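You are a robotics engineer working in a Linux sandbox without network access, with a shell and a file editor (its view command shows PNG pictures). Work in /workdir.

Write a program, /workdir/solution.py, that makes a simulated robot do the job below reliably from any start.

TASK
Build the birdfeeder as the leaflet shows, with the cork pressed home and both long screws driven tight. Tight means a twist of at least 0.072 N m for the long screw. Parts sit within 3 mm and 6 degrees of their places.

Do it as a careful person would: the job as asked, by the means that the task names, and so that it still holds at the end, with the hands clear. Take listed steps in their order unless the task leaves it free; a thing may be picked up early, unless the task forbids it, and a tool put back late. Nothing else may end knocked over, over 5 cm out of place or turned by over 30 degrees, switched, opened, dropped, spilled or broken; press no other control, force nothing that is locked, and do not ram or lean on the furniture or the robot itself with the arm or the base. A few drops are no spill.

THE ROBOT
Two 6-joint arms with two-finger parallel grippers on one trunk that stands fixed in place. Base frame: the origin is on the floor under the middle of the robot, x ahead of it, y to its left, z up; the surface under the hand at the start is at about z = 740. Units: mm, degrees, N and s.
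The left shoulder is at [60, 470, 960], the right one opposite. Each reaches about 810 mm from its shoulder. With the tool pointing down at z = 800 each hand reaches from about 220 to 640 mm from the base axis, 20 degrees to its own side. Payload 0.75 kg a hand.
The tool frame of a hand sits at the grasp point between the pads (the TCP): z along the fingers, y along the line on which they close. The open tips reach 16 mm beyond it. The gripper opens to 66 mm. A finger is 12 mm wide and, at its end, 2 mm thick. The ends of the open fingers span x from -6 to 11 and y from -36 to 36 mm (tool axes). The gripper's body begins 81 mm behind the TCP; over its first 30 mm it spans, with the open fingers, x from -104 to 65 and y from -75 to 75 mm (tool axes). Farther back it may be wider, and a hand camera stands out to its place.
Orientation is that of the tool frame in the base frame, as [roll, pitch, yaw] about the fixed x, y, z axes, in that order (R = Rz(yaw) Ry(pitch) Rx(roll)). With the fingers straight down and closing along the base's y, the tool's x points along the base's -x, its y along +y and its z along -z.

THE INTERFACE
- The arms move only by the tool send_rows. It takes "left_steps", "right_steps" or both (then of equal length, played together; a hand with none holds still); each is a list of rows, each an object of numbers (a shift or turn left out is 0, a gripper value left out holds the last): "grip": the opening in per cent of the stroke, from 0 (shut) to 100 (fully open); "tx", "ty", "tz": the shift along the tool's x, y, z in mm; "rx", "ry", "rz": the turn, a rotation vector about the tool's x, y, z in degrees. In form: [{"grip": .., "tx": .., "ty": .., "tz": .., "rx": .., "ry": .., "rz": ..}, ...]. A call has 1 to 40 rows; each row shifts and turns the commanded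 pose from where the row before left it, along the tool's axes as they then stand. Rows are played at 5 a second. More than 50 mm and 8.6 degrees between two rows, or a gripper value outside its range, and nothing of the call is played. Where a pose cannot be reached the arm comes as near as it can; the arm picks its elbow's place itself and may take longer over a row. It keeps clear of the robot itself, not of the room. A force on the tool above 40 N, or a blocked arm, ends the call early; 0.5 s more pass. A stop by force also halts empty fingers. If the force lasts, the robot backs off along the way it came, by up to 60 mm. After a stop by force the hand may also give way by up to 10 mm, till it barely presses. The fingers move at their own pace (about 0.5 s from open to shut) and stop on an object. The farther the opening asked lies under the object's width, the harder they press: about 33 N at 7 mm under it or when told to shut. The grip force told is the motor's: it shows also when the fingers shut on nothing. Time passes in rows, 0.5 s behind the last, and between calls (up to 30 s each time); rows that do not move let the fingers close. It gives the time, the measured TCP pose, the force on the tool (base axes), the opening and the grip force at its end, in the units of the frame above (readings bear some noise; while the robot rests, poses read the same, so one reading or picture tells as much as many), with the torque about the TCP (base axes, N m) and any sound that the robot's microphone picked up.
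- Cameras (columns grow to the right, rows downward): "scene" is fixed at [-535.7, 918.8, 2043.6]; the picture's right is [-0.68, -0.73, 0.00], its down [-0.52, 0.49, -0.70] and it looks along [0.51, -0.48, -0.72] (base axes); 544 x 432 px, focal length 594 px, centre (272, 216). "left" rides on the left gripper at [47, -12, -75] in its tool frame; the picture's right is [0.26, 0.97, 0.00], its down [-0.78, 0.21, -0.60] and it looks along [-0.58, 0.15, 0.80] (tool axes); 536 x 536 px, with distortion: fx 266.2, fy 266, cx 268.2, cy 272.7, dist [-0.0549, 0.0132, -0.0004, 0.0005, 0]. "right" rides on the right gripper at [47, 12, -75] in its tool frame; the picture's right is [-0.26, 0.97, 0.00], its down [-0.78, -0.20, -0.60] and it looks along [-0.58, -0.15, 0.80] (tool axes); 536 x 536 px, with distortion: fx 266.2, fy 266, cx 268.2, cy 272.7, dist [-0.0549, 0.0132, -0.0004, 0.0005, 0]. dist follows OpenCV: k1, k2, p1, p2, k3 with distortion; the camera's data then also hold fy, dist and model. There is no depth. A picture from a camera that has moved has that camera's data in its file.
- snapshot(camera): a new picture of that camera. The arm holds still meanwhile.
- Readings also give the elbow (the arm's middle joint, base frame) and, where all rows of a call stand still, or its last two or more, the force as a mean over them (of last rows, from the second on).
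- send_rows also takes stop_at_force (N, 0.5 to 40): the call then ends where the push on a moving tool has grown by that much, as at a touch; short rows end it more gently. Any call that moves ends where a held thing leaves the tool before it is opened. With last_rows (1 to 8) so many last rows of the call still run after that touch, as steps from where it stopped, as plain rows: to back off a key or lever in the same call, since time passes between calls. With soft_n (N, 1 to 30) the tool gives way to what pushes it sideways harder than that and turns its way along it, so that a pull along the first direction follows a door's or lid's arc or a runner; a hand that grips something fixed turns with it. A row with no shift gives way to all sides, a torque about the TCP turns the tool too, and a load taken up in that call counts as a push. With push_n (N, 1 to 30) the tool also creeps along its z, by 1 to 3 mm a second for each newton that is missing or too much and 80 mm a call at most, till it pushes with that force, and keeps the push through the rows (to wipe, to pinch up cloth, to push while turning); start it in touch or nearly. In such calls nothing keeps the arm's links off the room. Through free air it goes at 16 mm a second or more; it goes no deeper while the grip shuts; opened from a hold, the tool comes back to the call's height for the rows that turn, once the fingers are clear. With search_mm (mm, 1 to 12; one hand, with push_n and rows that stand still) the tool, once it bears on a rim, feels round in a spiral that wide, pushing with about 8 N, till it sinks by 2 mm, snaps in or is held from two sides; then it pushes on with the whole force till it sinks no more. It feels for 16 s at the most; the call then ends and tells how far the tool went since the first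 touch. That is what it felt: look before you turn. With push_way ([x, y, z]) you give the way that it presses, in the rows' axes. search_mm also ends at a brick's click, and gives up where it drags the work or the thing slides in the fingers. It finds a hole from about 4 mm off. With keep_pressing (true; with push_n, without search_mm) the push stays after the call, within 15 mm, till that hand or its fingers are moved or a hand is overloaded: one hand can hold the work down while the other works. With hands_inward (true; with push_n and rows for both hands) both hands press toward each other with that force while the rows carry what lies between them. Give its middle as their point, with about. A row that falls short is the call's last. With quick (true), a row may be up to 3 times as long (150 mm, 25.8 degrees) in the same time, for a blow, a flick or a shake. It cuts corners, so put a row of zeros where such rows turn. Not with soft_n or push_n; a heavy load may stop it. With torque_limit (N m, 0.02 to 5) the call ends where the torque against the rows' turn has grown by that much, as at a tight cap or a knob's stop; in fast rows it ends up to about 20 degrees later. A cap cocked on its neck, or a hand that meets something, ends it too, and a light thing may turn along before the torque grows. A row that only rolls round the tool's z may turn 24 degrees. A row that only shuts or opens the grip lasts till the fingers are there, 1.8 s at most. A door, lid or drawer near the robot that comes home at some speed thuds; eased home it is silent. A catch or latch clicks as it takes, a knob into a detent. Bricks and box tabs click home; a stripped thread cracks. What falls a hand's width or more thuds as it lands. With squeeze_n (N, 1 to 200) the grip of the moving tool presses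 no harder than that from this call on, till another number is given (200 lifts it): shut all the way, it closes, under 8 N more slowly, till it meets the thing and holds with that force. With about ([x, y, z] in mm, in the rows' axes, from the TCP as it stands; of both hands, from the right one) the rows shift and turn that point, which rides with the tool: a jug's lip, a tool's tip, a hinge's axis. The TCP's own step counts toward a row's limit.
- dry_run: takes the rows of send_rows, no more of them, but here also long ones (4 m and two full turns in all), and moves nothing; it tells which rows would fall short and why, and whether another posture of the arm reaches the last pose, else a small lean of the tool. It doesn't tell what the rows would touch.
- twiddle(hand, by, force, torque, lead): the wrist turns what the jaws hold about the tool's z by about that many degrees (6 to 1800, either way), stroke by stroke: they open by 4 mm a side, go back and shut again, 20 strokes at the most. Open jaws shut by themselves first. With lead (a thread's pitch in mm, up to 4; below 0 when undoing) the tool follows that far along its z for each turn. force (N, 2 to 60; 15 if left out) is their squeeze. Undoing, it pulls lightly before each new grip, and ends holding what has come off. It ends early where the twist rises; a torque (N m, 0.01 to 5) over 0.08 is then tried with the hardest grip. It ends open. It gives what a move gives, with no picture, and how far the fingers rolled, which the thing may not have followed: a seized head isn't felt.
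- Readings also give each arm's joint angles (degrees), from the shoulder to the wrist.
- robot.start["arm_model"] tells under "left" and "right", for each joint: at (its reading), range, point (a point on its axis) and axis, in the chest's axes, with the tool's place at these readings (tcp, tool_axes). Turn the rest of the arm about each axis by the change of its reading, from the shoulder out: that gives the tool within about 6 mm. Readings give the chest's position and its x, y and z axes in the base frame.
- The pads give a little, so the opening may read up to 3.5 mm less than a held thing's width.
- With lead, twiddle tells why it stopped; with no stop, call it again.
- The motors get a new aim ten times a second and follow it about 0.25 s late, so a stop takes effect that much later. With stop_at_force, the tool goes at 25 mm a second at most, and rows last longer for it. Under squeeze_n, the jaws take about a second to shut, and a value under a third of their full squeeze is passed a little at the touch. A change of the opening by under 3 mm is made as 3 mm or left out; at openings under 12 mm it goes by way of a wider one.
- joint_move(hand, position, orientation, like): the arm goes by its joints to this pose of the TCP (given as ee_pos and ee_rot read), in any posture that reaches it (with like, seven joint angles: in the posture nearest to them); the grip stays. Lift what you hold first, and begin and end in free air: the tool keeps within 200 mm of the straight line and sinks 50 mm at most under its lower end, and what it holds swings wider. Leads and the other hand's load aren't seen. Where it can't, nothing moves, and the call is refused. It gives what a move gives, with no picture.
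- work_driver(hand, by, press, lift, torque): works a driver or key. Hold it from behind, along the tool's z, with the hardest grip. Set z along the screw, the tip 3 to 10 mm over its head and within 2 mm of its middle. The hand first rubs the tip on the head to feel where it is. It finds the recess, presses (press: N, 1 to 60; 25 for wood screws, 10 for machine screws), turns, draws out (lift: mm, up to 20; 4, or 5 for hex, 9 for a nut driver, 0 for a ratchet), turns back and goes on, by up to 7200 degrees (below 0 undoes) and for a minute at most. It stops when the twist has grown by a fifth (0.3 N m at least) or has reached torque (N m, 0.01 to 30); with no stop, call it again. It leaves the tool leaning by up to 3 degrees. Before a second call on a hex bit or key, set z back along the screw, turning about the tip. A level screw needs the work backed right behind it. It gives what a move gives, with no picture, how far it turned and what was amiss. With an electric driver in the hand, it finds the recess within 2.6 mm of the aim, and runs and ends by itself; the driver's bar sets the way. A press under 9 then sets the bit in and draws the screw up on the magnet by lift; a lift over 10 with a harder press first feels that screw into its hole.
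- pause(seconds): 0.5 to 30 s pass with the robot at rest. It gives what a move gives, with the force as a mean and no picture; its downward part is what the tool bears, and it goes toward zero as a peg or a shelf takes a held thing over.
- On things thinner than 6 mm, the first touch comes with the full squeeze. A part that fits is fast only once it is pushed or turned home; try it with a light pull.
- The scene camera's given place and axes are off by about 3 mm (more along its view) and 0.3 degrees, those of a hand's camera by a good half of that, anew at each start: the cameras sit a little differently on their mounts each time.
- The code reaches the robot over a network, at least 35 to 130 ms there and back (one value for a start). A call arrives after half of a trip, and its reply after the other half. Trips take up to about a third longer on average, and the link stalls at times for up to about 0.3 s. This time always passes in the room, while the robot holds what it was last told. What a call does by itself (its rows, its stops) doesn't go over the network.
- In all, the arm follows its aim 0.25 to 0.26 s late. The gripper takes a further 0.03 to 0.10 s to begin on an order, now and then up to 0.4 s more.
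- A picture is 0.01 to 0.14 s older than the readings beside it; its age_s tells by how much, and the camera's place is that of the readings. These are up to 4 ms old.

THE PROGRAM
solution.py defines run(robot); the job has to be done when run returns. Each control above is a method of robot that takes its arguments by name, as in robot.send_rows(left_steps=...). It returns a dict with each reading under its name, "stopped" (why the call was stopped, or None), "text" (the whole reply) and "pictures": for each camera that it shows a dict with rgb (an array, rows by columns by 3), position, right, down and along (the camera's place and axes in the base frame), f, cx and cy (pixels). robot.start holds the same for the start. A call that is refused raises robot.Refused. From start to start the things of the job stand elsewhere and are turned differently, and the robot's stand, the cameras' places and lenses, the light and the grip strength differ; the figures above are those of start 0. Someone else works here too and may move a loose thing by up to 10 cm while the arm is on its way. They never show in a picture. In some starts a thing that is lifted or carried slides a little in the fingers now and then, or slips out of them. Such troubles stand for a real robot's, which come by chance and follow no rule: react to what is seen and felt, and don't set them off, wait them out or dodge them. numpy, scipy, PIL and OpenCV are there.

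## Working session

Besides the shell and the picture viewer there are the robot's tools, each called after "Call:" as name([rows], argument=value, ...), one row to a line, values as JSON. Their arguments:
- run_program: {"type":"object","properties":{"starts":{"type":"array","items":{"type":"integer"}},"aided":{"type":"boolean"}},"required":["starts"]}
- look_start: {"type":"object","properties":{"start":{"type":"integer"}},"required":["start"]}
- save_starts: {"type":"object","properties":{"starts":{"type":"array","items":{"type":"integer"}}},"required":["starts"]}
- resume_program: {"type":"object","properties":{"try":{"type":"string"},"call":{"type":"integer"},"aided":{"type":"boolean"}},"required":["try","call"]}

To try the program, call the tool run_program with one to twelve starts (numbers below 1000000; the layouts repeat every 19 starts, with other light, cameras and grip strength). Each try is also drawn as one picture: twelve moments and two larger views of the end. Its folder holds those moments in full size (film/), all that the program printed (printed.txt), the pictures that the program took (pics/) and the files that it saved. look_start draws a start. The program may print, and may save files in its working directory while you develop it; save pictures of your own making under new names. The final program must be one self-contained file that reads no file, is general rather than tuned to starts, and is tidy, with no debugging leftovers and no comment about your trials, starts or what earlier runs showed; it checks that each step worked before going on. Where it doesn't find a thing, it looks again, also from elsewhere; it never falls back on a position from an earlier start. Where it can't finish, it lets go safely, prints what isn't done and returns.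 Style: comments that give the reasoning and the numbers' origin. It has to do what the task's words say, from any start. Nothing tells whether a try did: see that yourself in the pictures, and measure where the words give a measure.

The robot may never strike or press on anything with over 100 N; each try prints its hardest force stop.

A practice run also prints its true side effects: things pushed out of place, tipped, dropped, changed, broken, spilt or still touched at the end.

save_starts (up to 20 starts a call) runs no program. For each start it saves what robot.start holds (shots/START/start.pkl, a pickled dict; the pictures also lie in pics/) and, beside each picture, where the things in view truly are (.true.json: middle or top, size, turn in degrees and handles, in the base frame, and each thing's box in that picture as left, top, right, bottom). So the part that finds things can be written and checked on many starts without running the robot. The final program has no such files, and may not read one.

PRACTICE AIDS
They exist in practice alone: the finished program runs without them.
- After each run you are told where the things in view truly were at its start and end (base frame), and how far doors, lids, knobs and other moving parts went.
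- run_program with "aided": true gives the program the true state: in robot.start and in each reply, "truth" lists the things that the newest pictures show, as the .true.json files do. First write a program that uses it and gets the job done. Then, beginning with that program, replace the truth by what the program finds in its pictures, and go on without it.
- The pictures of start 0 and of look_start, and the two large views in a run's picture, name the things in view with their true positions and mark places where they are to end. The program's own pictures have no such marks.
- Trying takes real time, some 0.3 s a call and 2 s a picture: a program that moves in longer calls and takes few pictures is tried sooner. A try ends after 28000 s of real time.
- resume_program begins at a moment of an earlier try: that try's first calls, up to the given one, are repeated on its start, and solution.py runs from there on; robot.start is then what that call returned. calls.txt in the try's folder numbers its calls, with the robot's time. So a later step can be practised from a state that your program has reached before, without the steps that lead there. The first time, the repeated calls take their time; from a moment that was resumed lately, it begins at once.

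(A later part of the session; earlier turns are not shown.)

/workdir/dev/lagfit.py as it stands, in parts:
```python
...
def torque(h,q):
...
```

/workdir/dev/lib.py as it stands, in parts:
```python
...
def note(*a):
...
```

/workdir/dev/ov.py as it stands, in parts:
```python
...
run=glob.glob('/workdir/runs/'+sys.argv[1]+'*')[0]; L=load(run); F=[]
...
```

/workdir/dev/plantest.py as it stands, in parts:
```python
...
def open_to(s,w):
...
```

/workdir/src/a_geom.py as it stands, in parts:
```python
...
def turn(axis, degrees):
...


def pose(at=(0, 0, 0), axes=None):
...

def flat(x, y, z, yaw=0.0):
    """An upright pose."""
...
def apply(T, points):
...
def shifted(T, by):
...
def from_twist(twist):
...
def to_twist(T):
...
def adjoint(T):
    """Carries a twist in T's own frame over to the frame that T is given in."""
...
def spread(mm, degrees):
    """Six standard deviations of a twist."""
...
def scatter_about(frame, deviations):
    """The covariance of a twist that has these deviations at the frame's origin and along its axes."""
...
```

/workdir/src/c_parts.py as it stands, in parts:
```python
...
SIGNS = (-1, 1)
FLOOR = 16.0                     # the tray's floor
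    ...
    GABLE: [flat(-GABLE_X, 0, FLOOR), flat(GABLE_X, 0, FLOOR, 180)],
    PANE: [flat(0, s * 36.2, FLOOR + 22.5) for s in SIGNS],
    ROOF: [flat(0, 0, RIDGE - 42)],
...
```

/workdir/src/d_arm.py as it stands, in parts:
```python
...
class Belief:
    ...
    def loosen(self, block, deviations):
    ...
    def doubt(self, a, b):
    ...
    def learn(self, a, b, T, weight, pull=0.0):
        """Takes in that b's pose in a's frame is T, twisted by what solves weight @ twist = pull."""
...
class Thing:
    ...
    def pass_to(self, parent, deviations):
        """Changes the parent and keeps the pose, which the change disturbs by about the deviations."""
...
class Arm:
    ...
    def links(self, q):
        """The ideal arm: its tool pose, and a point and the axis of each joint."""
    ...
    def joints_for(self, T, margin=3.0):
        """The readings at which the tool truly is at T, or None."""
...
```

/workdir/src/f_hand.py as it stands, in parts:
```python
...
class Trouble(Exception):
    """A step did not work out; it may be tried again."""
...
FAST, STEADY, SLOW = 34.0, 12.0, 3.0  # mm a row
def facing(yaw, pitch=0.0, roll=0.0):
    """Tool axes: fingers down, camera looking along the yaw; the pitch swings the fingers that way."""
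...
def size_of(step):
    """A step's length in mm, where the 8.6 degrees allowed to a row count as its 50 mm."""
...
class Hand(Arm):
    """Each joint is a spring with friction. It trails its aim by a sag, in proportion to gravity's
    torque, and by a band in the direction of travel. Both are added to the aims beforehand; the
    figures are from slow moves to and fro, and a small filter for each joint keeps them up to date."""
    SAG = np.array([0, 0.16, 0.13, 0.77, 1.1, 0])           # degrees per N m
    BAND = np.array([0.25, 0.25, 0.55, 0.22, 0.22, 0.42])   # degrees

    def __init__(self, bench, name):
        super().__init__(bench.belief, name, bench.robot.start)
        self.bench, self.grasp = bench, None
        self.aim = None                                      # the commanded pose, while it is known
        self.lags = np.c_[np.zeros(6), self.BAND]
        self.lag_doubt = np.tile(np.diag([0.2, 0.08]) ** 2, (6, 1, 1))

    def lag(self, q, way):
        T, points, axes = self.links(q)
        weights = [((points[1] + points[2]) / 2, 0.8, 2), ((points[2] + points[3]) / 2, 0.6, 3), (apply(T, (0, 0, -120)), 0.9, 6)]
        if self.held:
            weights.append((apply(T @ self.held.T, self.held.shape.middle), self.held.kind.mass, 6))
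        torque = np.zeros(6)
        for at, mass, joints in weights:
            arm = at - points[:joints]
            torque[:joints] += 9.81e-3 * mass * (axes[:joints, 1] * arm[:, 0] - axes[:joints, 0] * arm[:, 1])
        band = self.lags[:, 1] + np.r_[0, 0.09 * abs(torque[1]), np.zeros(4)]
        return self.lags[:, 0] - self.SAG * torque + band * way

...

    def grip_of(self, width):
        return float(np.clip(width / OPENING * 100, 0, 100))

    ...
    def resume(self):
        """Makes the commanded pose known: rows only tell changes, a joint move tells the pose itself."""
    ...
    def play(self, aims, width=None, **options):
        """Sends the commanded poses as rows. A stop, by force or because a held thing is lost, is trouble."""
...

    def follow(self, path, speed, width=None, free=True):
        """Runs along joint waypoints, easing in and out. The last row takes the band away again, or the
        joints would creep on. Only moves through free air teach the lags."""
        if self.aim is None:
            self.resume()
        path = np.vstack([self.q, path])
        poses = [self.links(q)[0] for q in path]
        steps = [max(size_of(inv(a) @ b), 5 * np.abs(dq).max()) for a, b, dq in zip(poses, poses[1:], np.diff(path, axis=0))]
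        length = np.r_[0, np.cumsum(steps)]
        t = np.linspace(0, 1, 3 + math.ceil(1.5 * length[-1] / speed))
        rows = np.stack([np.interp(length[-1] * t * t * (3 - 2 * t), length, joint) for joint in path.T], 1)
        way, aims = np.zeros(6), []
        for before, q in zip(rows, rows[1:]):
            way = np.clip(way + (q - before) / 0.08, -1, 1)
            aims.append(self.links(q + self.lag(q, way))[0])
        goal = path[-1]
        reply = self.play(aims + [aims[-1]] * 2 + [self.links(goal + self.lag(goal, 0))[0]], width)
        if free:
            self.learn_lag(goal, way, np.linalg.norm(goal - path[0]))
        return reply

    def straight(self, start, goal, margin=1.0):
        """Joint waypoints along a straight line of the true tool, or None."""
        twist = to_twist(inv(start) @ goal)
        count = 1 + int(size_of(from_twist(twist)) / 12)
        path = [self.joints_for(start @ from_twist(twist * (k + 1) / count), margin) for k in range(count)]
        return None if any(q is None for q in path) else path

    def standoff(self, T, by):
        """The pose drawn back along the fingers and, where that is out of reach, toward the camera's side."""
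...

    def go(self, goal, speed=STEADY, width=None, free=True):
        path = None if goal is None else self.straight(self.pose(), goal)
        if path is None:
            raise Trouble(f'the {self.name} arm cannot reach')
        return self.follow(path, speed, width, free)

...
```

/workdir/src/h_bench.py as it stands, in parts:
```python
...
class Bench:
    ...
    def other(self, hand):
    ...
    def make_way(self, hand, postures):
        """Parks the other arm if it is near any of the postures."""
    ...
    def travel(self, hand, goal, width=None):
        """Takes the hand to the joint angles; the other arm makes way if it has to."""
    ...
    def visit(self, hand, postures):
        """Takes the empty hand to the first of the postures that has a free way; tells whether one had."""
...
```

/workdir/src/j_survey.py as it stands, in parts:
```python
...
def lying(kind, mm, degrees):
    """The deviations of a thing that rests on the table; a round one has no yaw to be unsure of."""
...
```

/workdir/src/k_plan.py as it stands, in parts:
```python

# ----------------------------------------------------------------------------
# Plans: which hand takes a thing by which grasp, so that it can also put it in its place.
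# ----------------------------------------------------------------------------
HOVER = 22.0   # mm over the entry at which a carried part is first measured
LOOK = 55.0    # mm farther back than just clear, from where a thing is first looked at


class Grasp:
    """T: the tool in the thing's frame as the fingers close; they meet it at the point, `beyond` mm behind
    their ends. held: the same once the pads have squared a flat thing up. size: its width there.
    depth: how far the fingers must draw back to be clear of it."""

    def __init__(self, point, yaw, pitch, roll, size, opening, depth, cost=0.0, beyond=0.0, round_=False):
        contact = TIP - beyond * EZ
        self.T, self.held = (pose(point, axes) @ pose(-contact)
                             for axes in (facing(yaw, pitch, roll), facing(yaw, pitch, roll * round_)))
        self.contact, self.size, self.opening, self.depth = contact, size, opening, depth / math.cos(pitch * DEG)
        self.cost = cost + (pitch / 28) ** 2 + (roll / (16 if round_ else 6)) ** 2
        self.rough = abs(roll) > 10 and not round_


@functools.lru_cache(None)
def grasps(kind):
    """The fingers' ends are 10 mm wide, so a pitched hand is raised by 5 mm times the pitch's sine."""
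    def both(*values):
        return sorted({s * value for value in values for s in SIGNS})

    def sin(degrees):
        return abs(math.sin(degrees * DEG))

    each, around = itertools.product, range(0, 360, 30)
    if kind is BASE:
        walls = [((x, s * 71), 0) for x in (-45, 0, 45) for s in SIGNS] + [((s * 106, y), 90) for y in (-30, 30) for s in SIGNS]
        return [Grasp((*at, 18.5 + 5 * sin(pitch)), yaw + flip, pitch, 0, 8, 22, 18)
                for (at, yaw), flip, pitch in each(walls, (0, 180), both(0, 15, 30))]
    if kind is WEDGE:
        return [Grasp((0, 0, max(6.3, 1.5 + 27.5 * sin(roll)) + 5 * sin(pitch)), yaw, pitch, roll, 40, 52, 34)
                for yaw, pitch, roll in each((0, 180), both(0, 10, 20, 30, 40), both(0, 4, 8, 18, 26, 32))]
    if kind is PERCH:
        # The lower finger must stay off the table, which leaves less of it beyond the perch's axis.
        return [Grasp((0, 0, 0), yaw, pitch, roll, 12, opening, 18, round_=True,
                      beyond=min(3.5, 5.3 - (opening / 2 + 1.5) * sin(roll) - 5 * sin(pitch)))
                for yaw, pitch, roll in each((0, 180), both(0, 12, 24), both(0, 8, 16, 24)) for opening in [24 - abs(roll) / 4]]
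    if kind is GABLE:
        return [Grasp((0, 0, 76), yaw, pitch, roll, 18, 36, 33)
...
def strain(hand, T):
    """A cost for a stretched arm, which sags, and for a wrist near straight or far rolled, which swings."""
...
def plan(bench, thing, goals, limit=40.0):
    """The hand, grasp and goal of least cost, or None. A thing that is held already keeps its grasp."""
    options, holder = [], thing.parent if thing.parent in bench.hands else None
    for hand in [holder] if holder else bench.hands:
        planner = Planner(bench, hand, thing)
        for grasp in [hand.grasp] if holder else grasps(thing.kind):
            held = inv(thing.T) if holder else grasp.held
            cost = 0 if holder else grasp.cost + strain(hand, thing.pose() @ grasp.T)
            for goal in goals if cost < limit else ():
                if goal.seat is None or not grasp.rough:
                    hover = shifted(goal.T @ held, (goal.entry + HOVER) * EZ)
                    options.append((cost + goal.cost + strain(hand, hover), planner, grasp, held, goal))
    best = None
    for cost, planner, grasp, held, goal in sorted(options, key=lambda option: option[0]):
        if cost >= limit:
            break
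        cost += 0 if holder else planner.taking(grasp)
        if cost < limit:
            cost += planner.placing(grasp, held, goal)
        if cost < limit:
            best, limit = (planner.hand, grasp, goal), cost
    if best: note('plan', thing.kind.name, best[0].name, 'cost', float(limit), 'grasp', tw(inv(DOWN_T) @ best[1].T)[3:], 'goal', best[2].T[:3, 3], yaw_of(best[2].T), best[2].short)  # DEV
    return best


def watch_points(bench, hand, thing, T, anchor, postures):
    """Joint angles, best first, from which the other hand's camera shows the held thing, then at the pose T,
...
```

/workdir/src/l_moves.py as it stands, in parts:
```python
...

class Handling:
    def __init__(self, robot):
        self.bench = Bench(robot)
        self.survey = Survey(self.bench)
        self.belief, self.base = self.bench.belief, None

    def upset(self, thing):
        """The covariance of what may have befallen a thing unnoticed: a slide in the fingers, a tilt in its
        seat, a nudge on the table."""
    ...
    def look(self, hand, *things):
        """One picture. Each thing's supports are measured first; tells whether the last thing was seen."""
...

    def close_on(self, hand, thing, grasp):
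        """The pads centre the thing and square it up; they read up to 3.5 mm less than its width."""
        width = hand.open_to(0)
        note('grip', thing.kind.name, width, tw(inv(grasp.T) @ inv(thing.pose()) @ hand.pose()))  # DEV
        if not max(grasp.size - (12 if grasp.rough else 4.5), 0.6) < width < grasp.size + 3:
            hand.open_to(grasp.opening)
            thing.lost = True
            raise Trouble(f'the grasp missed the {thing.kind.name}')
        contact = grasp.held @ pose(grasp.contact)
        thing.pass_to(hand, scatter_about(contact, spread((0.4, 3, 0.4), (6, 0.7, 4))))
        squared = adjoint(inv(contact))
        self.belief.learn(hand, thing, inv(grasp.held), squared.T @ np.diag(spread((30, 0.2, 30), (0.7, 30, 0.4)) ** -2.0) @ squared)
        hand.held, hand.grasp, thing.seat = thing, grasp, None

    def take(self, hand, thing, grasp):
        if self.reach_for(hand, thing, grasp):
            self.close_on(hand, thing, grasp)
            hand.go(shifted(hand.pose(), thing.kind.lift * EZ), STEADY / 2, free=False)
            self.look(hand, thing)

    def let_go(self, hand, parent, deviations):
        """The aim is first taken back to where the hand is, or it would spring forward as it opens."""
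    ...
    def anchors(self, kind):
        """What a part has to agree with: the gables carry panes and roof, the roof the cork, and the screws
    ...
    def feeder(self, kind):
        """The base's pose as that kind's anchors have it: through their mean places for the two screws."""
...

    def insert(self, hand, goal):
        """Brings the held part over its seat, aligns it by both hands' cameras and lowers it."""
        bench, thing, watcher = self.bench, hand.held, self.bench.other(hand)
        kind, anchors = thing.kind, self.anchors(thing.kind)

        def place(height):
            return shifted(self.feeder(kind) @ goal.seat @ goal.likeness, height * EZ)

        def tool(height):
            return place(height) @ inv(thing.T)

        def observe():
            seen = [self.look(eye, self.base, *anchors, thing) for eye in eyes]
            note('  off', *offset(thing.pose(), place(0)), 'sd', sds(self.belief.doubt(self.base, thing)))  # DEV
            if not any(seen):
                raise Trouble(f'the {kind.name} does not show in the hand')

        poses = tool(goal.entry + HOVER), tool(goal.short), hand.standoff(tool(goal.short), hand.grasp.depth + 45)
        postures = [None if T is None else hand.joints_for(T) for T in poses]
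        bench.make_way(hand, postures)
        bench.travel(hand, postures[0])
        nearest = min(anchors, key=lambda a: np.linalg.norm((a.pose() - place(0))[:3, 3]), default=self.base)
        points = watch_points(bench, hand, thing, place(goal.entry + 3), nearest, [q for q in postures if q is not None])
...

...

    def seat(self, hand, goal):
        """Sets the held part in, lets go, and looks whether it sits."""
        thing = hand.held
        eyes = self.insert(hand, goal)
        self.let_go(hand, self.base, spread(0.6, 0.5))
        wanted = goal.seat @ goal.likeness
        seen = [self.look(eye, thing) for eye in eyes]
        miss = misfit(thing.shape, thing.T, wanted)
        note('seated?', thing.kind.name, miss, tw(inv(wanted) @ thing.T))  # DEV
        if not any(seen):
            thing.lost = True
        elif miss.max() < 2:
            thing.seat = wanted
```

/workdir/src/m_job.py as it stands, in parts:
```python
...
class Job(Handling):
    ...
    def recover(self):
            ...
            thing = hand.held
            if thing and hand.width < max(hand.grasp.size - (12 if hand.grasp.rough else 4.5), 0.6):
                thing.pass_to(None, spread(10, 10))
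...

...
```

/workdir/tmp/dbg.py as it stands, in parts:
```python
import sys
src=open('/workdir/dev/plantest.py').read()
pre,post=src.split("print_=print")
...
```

```bash
cd /workdir && cp -r src tmp/src_old1 && python - <<'EOF'
import re
p='src/f_hand.py'; s=open(p).read()
s=s.replace('''    figures are from slow moves to and fro, and a small filter for each joint keeps them up to date."""
    SAG = np.array([0, 0.16, 0.13, 0.77, 1.1, 0])           # degrees per N m
    BAND = np.array([0.25, 0.25, 0.55, 0.22, 0.22, 0.42])   # degrees
''','''    figures are from slow moves to and fro. Some 0.9 mm of scatter on each axis remains."""
    SAG = np.array([0, 0.16, 0.17, 0.8, 0.31, 0])           # degrees per N m
    BAND = np.array([0.28, 0.12, 0.43, 0.12, 0.11, 0.32])   # degrees; the shoulder's grows with its load
''')
s=s.replace('''        self.lags = np.c_[np.zeros(6), self.BAND]
        self.lag_doubt = np.tile(np.diag([0.2, 0.08]) ** 2, (6, 1, 1))
''','')
a=s.index('        band = self.lags[:, 1]'); b=s.index('    def grip_of')
s=s[:a]+'''        return (self.BAND + np.r_[0, 0.09 * abs(torque[1]), np.zeros(4)]) * way - self.SAG * torque

'''+s[b:]
a=s.index('    def follow('); b=s.index('    def straight(')
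s=s[:a]+'''    def run(self, rows, width=None):
        """Plays joint angles, a row each. The last row takes the band away again, or the joints would creep on."""
        if self.aim is None:
            self.resume()
        way, aims = np.zeros(6), []
        for before, q in zip([self.q, *rows], rows):
            way = np.clip(way + (q - before) / 0.08, -1, 1)
            aims.append(self.links(q + self.lag(q, way))[0])
        return self.play(aims + [aims[-1]] * 2 + [self.links(rows[-1] + self.lag(rows[-1], 0))[0]], width)

    def follow(self, path, speed, width=None):
        """Runs along joint waypoints, easing in and out."""
        path = np.vstack([self.q, path])
        poses = [self.links(q)[0] for q in path]
        steps = [max(size_of(inv(a) @ b), 5 * np.abs(dq).max()) for a, b, dq in zip(poses, poses[1:], np.diff(path, axis=0))]
        length = np.r_[0, np.cumsum(steps)]
        t = np.linspace(0, 1, 3 + math.ceil(1.5 * length[-1] / speed))[1:]
        return self.run(np.stack([np.interp(length[-1] * t * t * (3 - 2 * t), length, joint) for joint in path.T], 1), width)

    def trace(self, poses):
        """Goes slowly from pose to pose, with a row's rest at each so that no corner is cut."""
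        rows = [self.q]
        for start, goal in zip([self.pose(), *poses], poses):
            count = max(3, int(np.linalg.norm((goal - start)[:3, 3]) / 6))
            twist = to_twist(inv(start) @ goal)
            rows += [self.joints_for(start @ from_twist(twist * min(k / count, 1)), 1.0) for k in range(1, count + 2)]
        if any(q is None for q in rows):
            raise Trouble(f'the {self.name} arm cannot reach')
        return self.run(rows[1:])

'''+s[b:]
s=s.replace('def go(self, goal, speed=STEADY, width=None, free=True):','def go(self, goal, speed=STEADY, width=None):').replace('return self.follow(path, speed, width, free)','return self.follow(path, speed, width)')
open(p,'w').write(s)
p='src/c_parts.py'; s=open(p).read()
s=s.replace("PANE: [flat(0, s * 36.2, FLOOR + 22.5) for s in SIGNS],","PANE: [flat(0, 36.2, FLOOR + 22.5), flat(0, -36.2, FLOOR + 22.5, 180)],")
open(p,'w').write(s)
p='src/k_plan.py'; s=open(p).read()
s=s.replace("max(6.3, 1.5 + 27.5 * sin(roll))","max(7.3, 1.5 + 27.5 * sin(roll))")
open(p,'w').write(s)
for p in ('src/l_moves.py','src/m_job.py'):
    s=open(p).read().replace(', free=False','');open(p,'w').write(s)
EOF
cat dev/fake.py dev/plantest.py dev/pt.sh dev/ov.py dev/pics.py; cat runs/013_start20/notes.txt | sed -n 30,110p | cut -c1-170
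```

```text
"offline robot: ideal kinematics, blank pictures"
import pickle, numpy as np
class Fake:
    class Refused(Exception): pass
    def __init__(s,G,layout):
        s.G=G; s.start=pickle.load(open(f'/workdir/shots/{layout}/start.pkl','rb')); s.start['truth']=pickle.load(open('/workdir/tmp/lay.pkl','rb'))[layout]
        R=G['Rotation']; s.T={n:G['pose'](s.start[n+'_ee_pos'],R.from_euler('xyz',s.start[n+'_ee_rot'],degrees=True).as_matrix()) for n in('left','right')}
        s.w={n:66. for n in s.T}; s.t=0; s.n=0
        s.mount={n:G['inv'](s.T[n])@G['given_pose'](s.start['pictures'][n]) for n in s.T}
    def reply(s):
        R=s.G['Rotation']; r={'t':s.t,'stopped':None,'text':''}; s.n+=1
        for n,T in s.T.items():
            r[n+'_ee_pos']=T[:3,3].tolist(); r[n+'_ee_rot']=R.from_matrix(T[:3,:3]).as_euler('xyz',degrees=True).tolist(); r[n+'_grip_width']=s.w[n]; r[n+'_force']=[0,0,0]
        return r
    def joint_move(s,hand,position,orientation,like):
        s.T[hand]=s.G['pose'](position,s.G['Rotation'].from_euler('xyz',orientation,degrees=True).as_matrix()); s.t+=1; return s.reply()
    def send_rows(s,left_steps=None,right_steps=None,**k):
        for n,rows in(('left',left_steps),('right',right_steps)):
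            for r in rows or []:
                s.T[n]=s.T[n]@s.G['from_twist']([r.get(k,0) for k in('tx','ty','tz')]+[r.get(k,0)*np.pi/180 for k in('rx','ry','rz')])
                if 'grip' in r: s.w[n]=r['grip']*.66
        s.t+=.5+.2*len(left_steps or right_steps); return s.reply()
    def snapshot(s,camera):
        C=s.T[camera]@s.mount[camera]; s.n+=1
        return {'pictures':{camera:dict(s.start['pictures'][camera],position=C[:3,3],right=C[:3,0],down=C[:3,1],along=C[:3,2])}}
"offline: the whole job with a perfect world (no pictures)"
exec(open('/workdir/dev/sv.py').read())
from fake import Fake
import traceback
Hand.lag=lambda s,q,way: np.zeros(6)
Hand.learn_lag=lambda *a: None
def open_to(s,w):
    if w==0: w=getattr(s,'next_size',0)
    s.send([{'grip':s.grip_of(w)}]); return w
Hand.open_to=open_to
_close=Handling.close_on
def close_on(s,hand,thing,grasp): hand.next_size=grasp.size; return _close(s,hand,thing,grasp)
Handling.close_on=close_on
def look(s,hand,*things): s.bench.robot.n+=1; s.bench.robot.pics+=1; return True
Handling.look=look
_lower=Handling.lower
def lower(s,hand,goal,place,tool,observe):
    _lower(s,hand,goal,place,tool,observe); hand.go(tool(goal.short)); s._short=goal.short
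Handling.lower=lower
_let=Handling.let_go
def let_go(s,hand,parent,dev):
    t=hand.held; _let(s,hand,parent,dev)
    if parent is not None and t.kind is SCREW: t.T=shifted(t.T,-s._short*EZ)
Handling.let_go=let_go
Survey.draw_outlooks=lambda s,h:[]
LEAF={0:(742,184,-87),1:(749,279,-100),2:(783,232,-86),3:(795,116,-88),4:(793,302,-91),5:(717,222,-96),6:(675,123,-86),7:(755,214,-91),8:(785,238,-87),9:(668,260,-99),10:(768,224,-99)}
def stock(s):
    b=s.bench; tr=truths(LAY[b.robot.layout]); sx=[T for k,T in tr if k is PANE_RACK][0][0,3]-490
    x,y,a=LEAF.get(b.robot.layout,(740+sx,200,-90)); tr.append((LEAFLET,flat(x,y,740,a)))
    for k,T in tr:
        if k not in (PANE,SCREW,HAND_DRIVER):
            if k is PERCH: T=flat(*T[:2,3],746 if T[2,3]<750 else 755.7,yaw_of(T))
            s.fill(b.add(k,T,lying(k,1,1)))
    s.base=b.of(BASE)[0]; b.unseen=[]; b.park(b.left); b.park(b.right)
Survey.take_stock=stock
print_=print
for lay in map(int,sys.argv[1].split(',')):
    r=Fake(globals(),lay); r.layout=lay; r.pics=0; t0=time.time(); NOTEF[0]=open(f'/workdir/tmp/plan{lay}.txt','w')
    msgs=[]; print=lambda *a,**k: msgs.append(a[0])
    try: j=Job(r); j.build(); res='ok'
    except Trouble as e: res='TROUBLE '+str(e)
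    except Exception: res=traceback.format_exc()
    L=open(f'/workdir/tmp/plan{lay}.txt').read().split('\n')
    print_(lay,res,set(msgs),'calls',r.n,'pics',r.pics,'sim %.0f'%r.t,'cpu %.0f'%(time.time()-t0),' '.join(l.split()[1][:3]+l.split()[2][0]+'%.0f'%float(l.split()[4]) for l in L if l.startswith('plan')),[l[4:] for l in L if l.startswith('way')][:1],flush=True)
cd /workdir; python dev/plantest.py ${1:-0,2,4,6,8,10,12,14,16,18} > tmp/pt_a.txt 2>&1 & cd /workdir; python dev/plantest.py ${2:-1,3,5,7,9,11,13,15,17} > tmp/pt_b.txt 2>&1; wait; cat tmp/pt_a.txt tmp/pt_b.txt
"python dev/ov.py RUN n1,n2 [zoom] [names] -> tmp/a.png: fitted edges over the pictures, cropped to the last thing fitted"
exec(open('/workdir/dev/sv.py').read())
run=glob.glob('/workdir/runs/'+sys.argv[1]+'*')[0]; L=load(run); F=[]
with open(run+'/fits.pk','rb') as f:
    while True:
        try: F.append(pickle.load(f))
        except EOFError: break
first=int(open(run+'/notes.txt').readline().split()[0]) if L[0][2]['t']>0 else 0
K={k.name:k for k in globals().values() if isinstance(k,Kind)}
size=int(sys.argv[3]) if len(sys.argv)>3 else 700
both=len(sys.argv)>4
b=Bench(Replay(run)); ims=[]
for n in map(int,sys.argv[2].split(',')):
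    (nm,p),=unpack(L[n-first][2])['pictures'].items(); h=getattr(b,nm)
    v=View(h,p,h.q,66); v.blocked[:]=0
    fits=[(K[k].shape,T if T is not None else E) for m,k,E,T in F if m==n]
    px=v.lens.project(apply(fits[-1][1],fits[-1][0].corners)) if fits else np.array([[0,0],[536,536.]])
    c=(px.min(0)+px.max(0))/2; r=min(max(np.ptp(px,axis=0).max()/2+25,60),268); c=np.clip(c,r,536-r); sc=size/(2*r)
    M=np.array([[-sc,0,size/2+sc*c[0]],[0,-sc,size/2+sc*c[1]]])
    raw=cv2.warpAffine(np.asarray(p['rgb'])[:,:,::-1],M,(size,size),flags=cv2.INTER_CUBIC)
    g=np.percentile(raw,97); raw=(np.clip(raw/max(g,60),0,1)**.7*255).astype(np.uint8); im=raw.copy()
    for i,(sh,T) in enumerate(fits):
        rows=v.visible(sh,T,[f for j,f in enumerate(fits) if j!=i])
        for u,w in v.lens.project(apply(T,rows[:,:3]))@M[:,:2].T+M[:,2]:
            cv2.circle(im,(int(round(u)),int(round(w))),1,[(0,255,255),(255,255,0),(0,255,0),(255,0,255)][(len(fits)-1-i)%4],-1)
    cv2.putText(im,f'{n} {nm}',(3,16),0,.6,(0,255,255)); ims+=[raw,im] if both else [im]
sheet(ims,min(len(ims),max(1,1500//size)),'/workdir/tmp/a.png')
exec(open('/workdir/dev/lib.py').read())
sys.path.insert(0,'/workdir/dev')
from wrap import *
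run=glob.glob('/workdir/runs/'+sys.argv[1]+'*')[0]; L=load(run)
idx=[i for i,l in enumerate(L) if l[0]=='snapshot']
if len(sys.argv)>2:
    if ':' in sys.argv[2]:
        a,b=map(int,sys.argv[2].split(':')); idx=[i for i in idx if a<=i<=b]
    else: idx=list(map(int,sys.argv[2].split(',')))
sz=int(sys.argv[3]) if len(sys.argv)>3 else 300
ims=[]
for i in idx:
    (n,p),=unpack(L[i][2])['pictures'].items()
    im=cv2.resize(p['rgb'][::-1,::-1,::-1],(sz,sz),interpolation=cv2.INTER_AREA if sz<536 else cv2.INTER_CUBIC); cv2.putText(im,f'{i} {n}',(3,14),0,.5,(0,255,255)); ims.append(im)
sheet(ims,min(len(ims),max(1,1500//sz)),'/workdir/tmp/a.png')
 35   93 find pane rack 0.32 0.43 [486.8 262.1 740. ] 89.82
 35   93 find perch 0.56 0.42 [389.4 335. 746. ] 92.14
 35   93 find perch 0.54 0.40 [261.6 300.6 746. ] 90.85
 35   93 find perch 0.12 0.37 [190.5 590. 755.7] 89.42
 35   93 find perch 0.10 0.36 [ 566.8 -412.2 746. ] 90.03
 35   93 find perch 0.08 0.40 [183.6 212.4 746. ] 89.71
 35   93 find perch 0.10 0.36 [179.9 510.8 746. ] 89.92
 35   93 find perch 0.08 0.39 [183.2 189.6 746. ] 89.80
 35   93 find perch 0.08 0.36 [185.6 319.9 755.7] 89.70
 35   93 find perch 0.08 0.35 [179.3 374.2 746. ] 89.16
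 35   93 find perch 0.08 0.34 [186.4 273.4 746. ] 89.47
 35   93 find cork 0.55 0.46 [ 488.6 -105.2 740. ] 0.00
 35   93 find hanger 0.24 0.50 [ 443.1 -235.4 740. ] 83.63
 35   93 ===== the base
 35   93 way 1.00 [338. 30.] ['wedge']
 35   93 plan wedge left cost 6.82 grasp [-15.6 12.5 178.2] goal [467.1 59.2 756. ] -89.77 0
 37  126   see l wedge  0.50 363 [-0.33 -0.65 0.59 -0.01 -0.02 0.02]
 39  129   see l wedge  0.40 390 [ 0.  -0.25 0.35 -0.  -0.02 0.01]
 39  129   settle 2.08
 40  131   settle 1.32
 41  135   settle 0.60
 42  136 grip wedge 39.50 [-0.31 0.25 0.28 -0.08 0.05 0.17]
 44  139   see l wedge MOVED 0.43 425 [ 0.34 -1.01 1.06 -6.97 -0.96 -1.3 ]
 46  154 watch own 0.42 with [0.49 0.57]
 48  161   see l base  0.53 775 [-0.05 -0.11 0.55 -0.  -0.08 -0.01]
 48  161   see l wedge MOVED 0.49 474 [-0.24 -0.31 0.85 -1.6  0.65 0.18]
 49  161   see r base  0.65 1910 [ 0.19 -0.24 0.23 0.03 -0.02 0.01]
 49  161   see r wedge  0.33 130 [ 0.23 0.02 -0.4  0.11 0.64 0.05]
 49  161   off [-0.7 1.3 30.9] [1.04 1.64 0.53] sd [0.1 0.11 0.13 0.25 0.16 0.09]
 51  164   see l base  0.53 818 [-0.1  0.03 -0.18 0.03 -0.04 -0.01]
 51  164   see l wedge MOVED 0.53 518 [-0.35 -0.05 0.72 -0.16 -0.22 -0.04]
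 52  164   see r base  0.63 1794 [-0.02 -0.03 0.06 0.01 0.01 0.01]
 52  164   see r wedge MOVED 0.52 198 [ 1.56 -0.12 -0.58 0.4 -0.28 0.09]
 52  164   off [-2.42 0.92 11.46] [-0.03 0.04 -0.29] sd [0.96 0.21 0.64 0.51 0.31 0.18]
 52  164   miss [2.72 1.02 0.05]
 53  167   miss [0.38 0.51 0.1 ]
 54  169   miss [0.33 0.81 0.28]
 56  174   inside [ 0.45 -0.36 1.11] [-0.02 -0.06 -0.05]
 58  176   see l base  0.52 918 [ 0.73 0.37 0.11 0.02 -0.02 -0.01]
 58  176   see l wedge  0.48 448 [ 0.02 0.11 -0.04 -0.24 -0.05 -0. ]
 59  176   see r base  0.63 1800 [-0.12 -0.3  0.05 -0.  -0.01 0.03]
 59  176   see r wedge  0.53 172 [0.03 0.01 0.  0.  0.06 0.01]
 59  176   off [ 0.55 -1.44 2.82] [-0.24 0.14 -0.03] sd [0.12 0.09 0.12 0.23 0.11 0.08]
 61  179   see l base  0.52 926 [-0.09 0.23 -0.04 0.01 -0.02 0. ]
 61  179   see l wedge  0.46 435 [ 0.02 0.03 0.04 -0.01 0.02 0.01]
 62  179   see r base  0.62 1757 [-0.15 -0.1  0.02 -0.01 -0.  0. ]
 62  179   see r wedge MOVED 0.45 174 [-0.75 -0.51 -0.33 0.58 0.19 -0.12]
 62  179   off [-0.33 -0.84 12.69] [-0.22 -0.41 -0.11] sd [0.95 0.22 0.64 0.52 0.32 0.19]
 62  179   miss [0.45 0.88 0.37]
 63  182   miss [0.39 0.89 0.2 ]
 64  184   miss [0.27 0.55 0.13]
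 66  188   inside [ 0.75 -0.46 1.13] [-0.11 -0.16 -0.24]
 68  191   see l base  0.53 933 [-0.07 -0.23 0.12 -0.  -0.01 0.04]
 68  191   see l wedge MOVED 0.50 489 [-0.5  0.47 -0.23 -0.54 -0.9  0.25]
 69  191   see r base  0.62 1817 [ 0.13 0.04 0.04 0.  -0.01 0.03]
 69  191   see r wedge MOVED 0.52 172 [ 1.77 -0.09 0.82 0.33 0.99 -0.04]
 69  191   off [ 0.33 -1.52 3.13] [-0.19 0.13 0.1 ] sd [1.44 0.24 0.85 0.58 0.35 0.19]
 71  194   see l base  0.54 913 [-0.11 0.11 0.02 -0.  -0.  0.01]
 71  194   see l wedge  0.47 440 [-0.29 0.13 -0.2 -0.24 0.03 0.02]
 72  194   see r base  0.64 1804 [-0.11 -0.08 0.03 -0.  -0.01 0.01]
 72  194   see r wedge  0.45 173 [-0.06 -0.04 -0.07 -0.  0.01 0.01]
 72  194   off [ 0.82 -1.5 13.45] [-0.37 0.13 0.07] sd [0.3 0.09 0.24 0.23 0.11 0.08]
 72  194   miss [0.89 1.53 0.43]
 73  196   miss [0.25 1.04 0.1 ]
 74  198   miss [2.05 0.46 0.42]
 76  203   inside [ 0.93 -0.5  4.91] [-0.26 -0.32 -0.04]
 78  213   wiggled [ 0.02 -0.64 0.08] [-0.06 -0.02 -0.09]
 80  215   see l base  0.52 912 [ 0.69 0.49 0.14 -0.  -0.01 0.2 ]
 80  215   see l wedge MOVED 0.55 507 [ 0.41 0.2 -0.01 1.16 0.56 0.37]
 81  215   see r base  0.63 1785 [ 0.  0.15 -0.  -0.  -0.  0.03]
 81  215   see r wedge  0.50 162 [-0.08 -0.04 0.03 0.  -0.16 -0.01]
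 81  215   off [ 0.4 -1.81 3.12] [ 0.03 -1.38 0.07] sd [0.13 0.1 0.13 0.25 0.15 0.09]
 83  218   see l base  0.52 882 [-0.32 -0.04 -0.09 -0.01 0.01 0.02]
 83  218   see l wedge  0.51 466 [-0.  0.02 0.01 0.03 0.03 -0. ]
 84  218   see r base  0.63 1782 [-0.09 -0.1 -0.03 -0.01 -0.  0.03]
 84  218   see r wedge  0.47 182 [-0.05 -0.05 -0.01 0.  -0.05 -0. ]
 84  218   off [ 0.63 -1.98 13.7 ] [-0.05 -1.52 0.02] sd [0.12 0.08 0.11 0.18 0.1 0.06]
 84  218   miss [0.66 1.99 0.59]
 85  221   miss [1.05 0.71 0.18]
 86  223   miss [1.22 1.73 0.28]
 88  228   inside [ 0.93 -0.74 1.75] [-0.21 -0.13 0.12]
```

```bash
cd /workdir && python - <<'EOF'
p='src/k_plan.py'; s=open(p).read()
a=s.index('class Grasp:'); b=s.index('@functools.lru_cache(None)\ndef grasps')
s=s[:a]+'''class Grasp:
    """T: the tool in the thing's frame; the fingers meet it at the point, `beyond` mm behind their ends.
    size: its width there. depth: how far the fingers must draw back to be clear of it. A flat thing
    that is taken askew is held by two edges only: that does for setting it aside, not for seating it."""

    def __init__(self, point, yaw, pitch, roll, size, opening, depth, cost=0.0, beyond=0.0, round_=False):
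        self.contact = TIP - beyond * EZ
        self.T = pose(point, facing(yaw, pitch, roll)) @ pose(-self.contact)
        self.size, self.opening, self.depth = size, opening, depth / math.cos(pitch * DEG)
        self.cost = cost + (pitch / 28) ** 2 + (roll / (16 if round_ else 6)) ** 2
        self.rough = abs(roll) > 6 and not round_

    def holds(self, width):
        """The opening reads up to 3.5 mm less than a held thing's width."""
        return max(self.size - (12 if self.rough else 4.5), 0.6) < width < self.size + 3


'''+s[b:]
s=s.replace("held = inv(thing.T) if holder else grasp.held","held = inv(thing.T) if holder else grasp.T")
open(p,'w').write(s)

p='src/l_moves.py'; s=open(p).read()
a=s.index('class Handling:')
head='''

# ----------------------------------------------------------------------------
# Setting a held part in. Seats leave half a millimetre of play and the arms scatter by more, so a
# part goes in as by hand: tilted and off to one side, one corner first, which then slides to the
# seat's wall and leads the rest. The arm's springiness keeps the forces at a few newtons.
# ----------------------------------------------------------------------------
# For each kind: its long axis, the height below which it is safely in, and its poses over the seat as
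# (shift along, shift across at the low end and at the high end, height of each end, roll in degrees).
STROKES = {
    WEDGE: (EX, 3.8, ((3, 2.5, 2.5, 12, 19, 3), (3, 2.5, 2.5, 5.5, 12.5, 3), (-3, 2.5, 2.5, 5.5, 12.5, 3),
                      (-2, 2.5, 2.5, 2, 2, 3), (-1, -3, -3, 2, 2, 3), (0, 0, 0, 0, 0, 0))),
    PERCH: (EX, 5.0, ((3.5, 0, 0, 13, 22, 0), (3.5, 0, 0, 4, 13, 0), (-3.5, 0, 0, 4, 13, 0), (-2, 0, 0, 1, 2, 0),
                      (0, 0, 0, 0, 0, 0))),
    GABLE: (EY, 3.0, ((3, 2.5, 2.5, 12, 19.5, 3), (3, 2.5, 2.5, 6, 13.5, 3), (3, -3, -3, 5.5, 13, 3),
                      (-3, -1, -1, 5, 12.5, 1.5), (-2, 0, 0, 2, 4, 0), (0, 0, 0, -2, -2, 0))),
    PANE: (EX, 8.0, ((3, 2.2, 2.2, 75, 85, 0), (3, 2.2, 2.2, 66.5, 76.5, 0), (3, -2.5, -2.5, 66, 76, 0),
                     (-2.5, 0, 2.2, 64, 76, 0), (-2.5, 0, 2.2, 62, 66.5, 0), (-2.5, 0, -2.5, 62, 66, 0),
                     (0, 0, 0, 58, 58, 0), (0, 0, 0, 1, 1, 0))),
}


def offset(T, wanted):
    """How a pose lies against the wanted one: the shift in the room's axes, and the turn in degrees."""
    return T[:3, 3] - wanted[:3, 3], to_twist(T @ inv(wanted))[3:] / DEG


def misfit(shape, T, wanted):
    """The largest shift of the shape's lowest corners, along each of the wanted pose's axes."""
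    foot = shape.corners[shape.corners[:, 2] < shape.corners[:, 2].min() + 7]
    return np.abs(apply(inv(wanted) @ T, foot) - foot).max(0)


class Approach:
    """A held thing over its seat, which is given in the pose that frame() tells; the supports are the
    things that this pose rests on. Where it can, the other hand comes to watch from the side."""

    def __init__(self, handling, hand, goal, frame, supports):
        self.handling, self.hand, self.thing, self.goal = handling, hand, hand.held, goal
        self.frame, self.supports = frame, supports
        bench, watcher = handling.bench, handling.bench.other(hand)
        hover, lowest = self.tool(self.over(goal.entry + HOVER)), self.tool(self.over(goal.short))
        postures = [None if T is None else hand.joints_for(T)
                    for T in (hover, lowest, hand.standoff(lowest, hand.grasp.depth + 45))]
        bench.make_way(hand, postures)
        bench.travel(hand, postures[0])
        T = self.over(goal.entry + 3)
        nearest = min(supports[1:] or supports, key=lambda support: np.linalg.norm((support.pose() - T)[:3, 3]))
        points = watch_points(bench, hand, self.thing, T, nearest, [q for q in postures if q is not None])
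        self.eyes = [hand, watcher] if bench.visit(watcher, points[:8]) else [hand]
        self.observe()

    def place(self, move=np.eye(4)):
        return self.frame() @ self.goal.seat @ move @ self.goal.likeness

    def over(self, height, aside=(0, 0)):
        return self.place(pose((*aside, height)))

    def tool(self, T):
        return T @ inv(self.thing.T)

    def height(self):
        return (self.thing.pose() - self.place())[2, 3]

    def miss(self):
        """How far the thing's foot is off its line, sideways."""
        return np.linalg.norm(misfit(self.thing.shape, self.thing.pose(), self.over(self.height()))[:2])

    def observe(self):
        seen = [self.handling.look(eye, *self.supports, self.thing) for eye in self.eyes]
        note('  off', tw(inv(self.place()) @ self.thing.pose()), 'sd', sds(self.thing.belief.doubt(self.supports[0], self.thing)))  # DEV
        if not any(seen):
            raise Trouble(f'the {self.thing.kind.name} does not show in the hand')

    def go(self, height, aside=(0, 0), speed=SLOW):
        self.hand.go(self.tool(self.over(height, aside)), speed)
        note('  go', height, tw(inv(self.over(height)) @ self.thing.pose()))  # DEV

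    def align(self, height, tolerance, aside=(0, 0)):
        for _ in range(4):
            T = self.over(self.height(), aside)
            if abs(self.height() - height) < 2 and np.linalg.norm(misfit(self.thing.shape, self.thing.pose(), T)[:2]) < tolerance:
                return
            self.go(height, aside)

    def touched(self):
        """After a touch the base may have slid a little."""
        if self.supports[0].kind is BASE:
            self.thing.belief.loosen(self.supports[0].block, lying(BASE, 1.2, 0.6) * (1, 1, 0, 0, 0, 1))
        self.observe()

    def stroke(self, sign):
        axis, _, rows = STROKES[self.thing.kind]
        along, across, length = sign * axis, np.cross(EZ, axis), 2 * self.thing.shape.half @ axis
        poses = []
        for shift, low_y, high_y, low_z, high_z, roll in rows:
            low, high = across * low_y + EZ * low_z, across * high_y + EZ * high_z
            axes = turn(np.cross(along, high - low), 1 / DEG / length) @ turn(np.cross(across, EZ), roll)
            poses.append(self.tool(self.place(pose(shift * along + (low + high) / 2, axes))))
        return poses

    def slide_in(self):
        """Either end may go first: the one that is easier on the arm, and the other after a failure."""
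        hand, thing = self.hand, self.thing
        signs = sorted(SIGNS, key=lambda sign: strain(hand, self.stroke(sign)[0]))
        signs = [sign for sign in signs if strain(hand, self.stroke(sign)[0]) < 10] or signs[:1]
        for attempt in range(4):
            sign = signs[attempt % len(signs)]
            hand.go(self.stroke(sign)[0], STEADY / 2)
            self.observe()
            hand.trace(self.stroke(sign)[1:])
            self.touched()
            if misfit(thing.shape, thing.pose(), self.over(min(self.height(), 0)))[2] < STROKES[thing.kind][1]:
                return
            hand.go(shifted(hand.pose(), (self.goal.entry + 8 - self.height()) * EZ), STEADY / 2)
        raise Trouble(f'the {thing.kind.name} does not go in')

    def lay_on(self):
        """Nothing guides roof and hanger along the ridge, and sliding them would tilt the gables. They are
        set down and lifted again till their holes leave the screws room: 1.5 mm, less the eye's error."""
        for attempt in range(8):
            self.align(3.5, 1.2)
            if attempt == 0:
                self.observe()
            self.go(-2)
            if self.miss() < 1.2 + 0.06 * attempt:
                self.touched()
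                if self.miss() < 1.2 + 0.06 * attempt and self.height() < 2:
                    return
        raise Trouble(f'the {self.thing.kind.name} does not lie true')

    def peck(self, top, bottom, speed=SLOW):
        """Lowers a shaft from just over a hole's rim. Where it stops on the rim, it is lifted and tried
        again, later with its aim moved round by a millimetre."""
        for attempt in range(12):
            aside = (attempt > 2) * (0.7 + 0.05 * attempt) * np.array([math.cos(2.4 * attempt), math.sin(2.4 * attempt)])
            self.align(top, 1.0, aside)
            if attempt % 3 == 0:
                self.observe()
                self.align(top, 1.0, aside)
            self.go(bottom, aside, speed)
            if self.height() < bottom + 3:
                return
        raise Trouble(f'the {self.thing.kind.name} does not go in')

    def lower(self):
        kind, entry = self.thing.kind, self.goal.entry
        if kind in STROKES:
            self.slide_in()
        elif kind in (ROOF, HANGER):
            self.lay_on()
        elif kind is CORK:
            self.peck(entry + 3, entry - 7)
        else:
            self.peck(entry + 3, entry - 7)
            if kind is SCREW:
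                # Under hanger and roof, 20 mm down, comes the gable's rim.
                self.peck(entry - 17, entry - 27)
            self.go(self.goal.short, speed=STEADY / 2)
            if self.height() > self.goal.short + 4:
                raise Trouble(f'the {kind.name} sticks')


# ----------------------------------------------------------------------------
# Handling: taking a thing, carrying it and letting go, each step checked by eye.
# ----------------------------------------------------------------------------
'''
s=head+s[a:]
a=s.index('    def close_on('); b=s.index('    def take(')
s=s[:a]+'''    def close_on(self, hand, thing, grasp):
        """The pads centre the thing and turn its faces to theirs."""
        width = hand.open_to(0)
        note('grip', thing.kind.name, width, tw(inv(grasp.T) @ inv(thing.pose()) @ hand.pose()))  # DEV
        if not grasp.holds(width):
            hand.open_to(grasp.opening)
            thing.lost = True
            raise Trouble(f'the grasp missed the {thing.kind.name}')
        contact = grasp.T @ pose(grasp.contact)
        thing.pass_to(hand, scatter_about(contact, spread((0.4, 3, 0.4), (3, 0.7, 4))))
        squared = adjoint(inv(contact))
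        self.belief.learn(hand, thing, inv(grasp.T), squared.T @ np.diag(spread((30, 0.2, 30), (2, 30, 0.4)) ** -2.0) @ squared)
        hand.held, hand.grasp, thing.seat = thing, grasp, None

'''+s[b:]
a=s.index('    def insert(')
s=s[:a]+'''    def seat(self, hand, goal):
        """Sets the held part in, lets go, and looks whether it sits. The cork stands proud till it is
        pressed, and a screw till it is driven."""
        thing, kind = hand.held, hand.held.kind
        approach = Approach(self, hand, goal, lambda: self.feeder(kind), [self.base] + self.anchors(kind))
        approach.lower()
        wanted = inv(self.base.pose()) @ approach.place()
        self.let_go(hand, self.base, spread(0.6, 0.5))
        if kind is SCREW:
            thing.put(self.base, shifted(wanted, 6 * EZ), spread((0.7, 0.7, 6), (0.5, 0.5, 0.1)))
        elif kind in STROKES:
            thing.put(self.base, wanted, spread(0.6, 0.6))
        seen = [self.look(eye, *approach.supports, thing) for eye in approach.eyes]
        miss = misfit(thing.shape, thing.pose(), approach.place())
        note('seated?', thing.kind.name, miss, tw(inv(wanted) @ thing.T))  # DEV
        if not any(seen):
            thing.lost = True
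        elif (miss < {CORK: (3, 3, 11), SCREW: (3, 3, 18)}.get(kind, 2)).all():
            thing.seat = goal.seat @ goal.likeness
'''
open(p,'w').write(s)
p='src/m_job.py'; s=open(p).read()
s=s.replace("grasp.held","grasp.T").replace("hand.width < max(hand.grasp.size - (12 if hand.grasp.rough else 4.5), 0.6)","not hand.grasp.holds(hand.width)")
open(p,'w').write(s)
EOF
cat > solution.py <<'EOF'
import sys
sys.path.insert(0,'/workdir/dev')
from harness import run
EOF
python - <<'EOF'
import re
p='/workdir/dev/plantest.py'; s=open(p).read()
s=s.replace("Hand.learn_lag=lambda *a: None\n","")
a=s.index('_lower=Handling.lower'); b=s.index('Survey.draw_outlooks')
s=s[:a]+s[b:]
open(p,'w').write(s)
EOF
echo '{}' > tmp/cfg.json; bash dev/pt.sh 1 0
```

```text
1 TROUBLE gave up on the roof set() calls 387 pics 168 sim 684 cpu 8 wedl7 perl5 perl8 gabl0 gabl1 panl0 panl0 roor1 rool1 rool1 rool1 rool1 rool1 rool1 rool1 ["1.00 [338. 30.] ['wedge']"]
0 ok set() calls 352 pics 138 sim 761 cpu 13 wedr3 corl2 perl6 perl8 gabl0 gabl1 panl0 panl0 roor1 corl1 hanr4 scrr3 scrr3 ["5.23 [338. 30.] ['wedge', 'cork']"]
```

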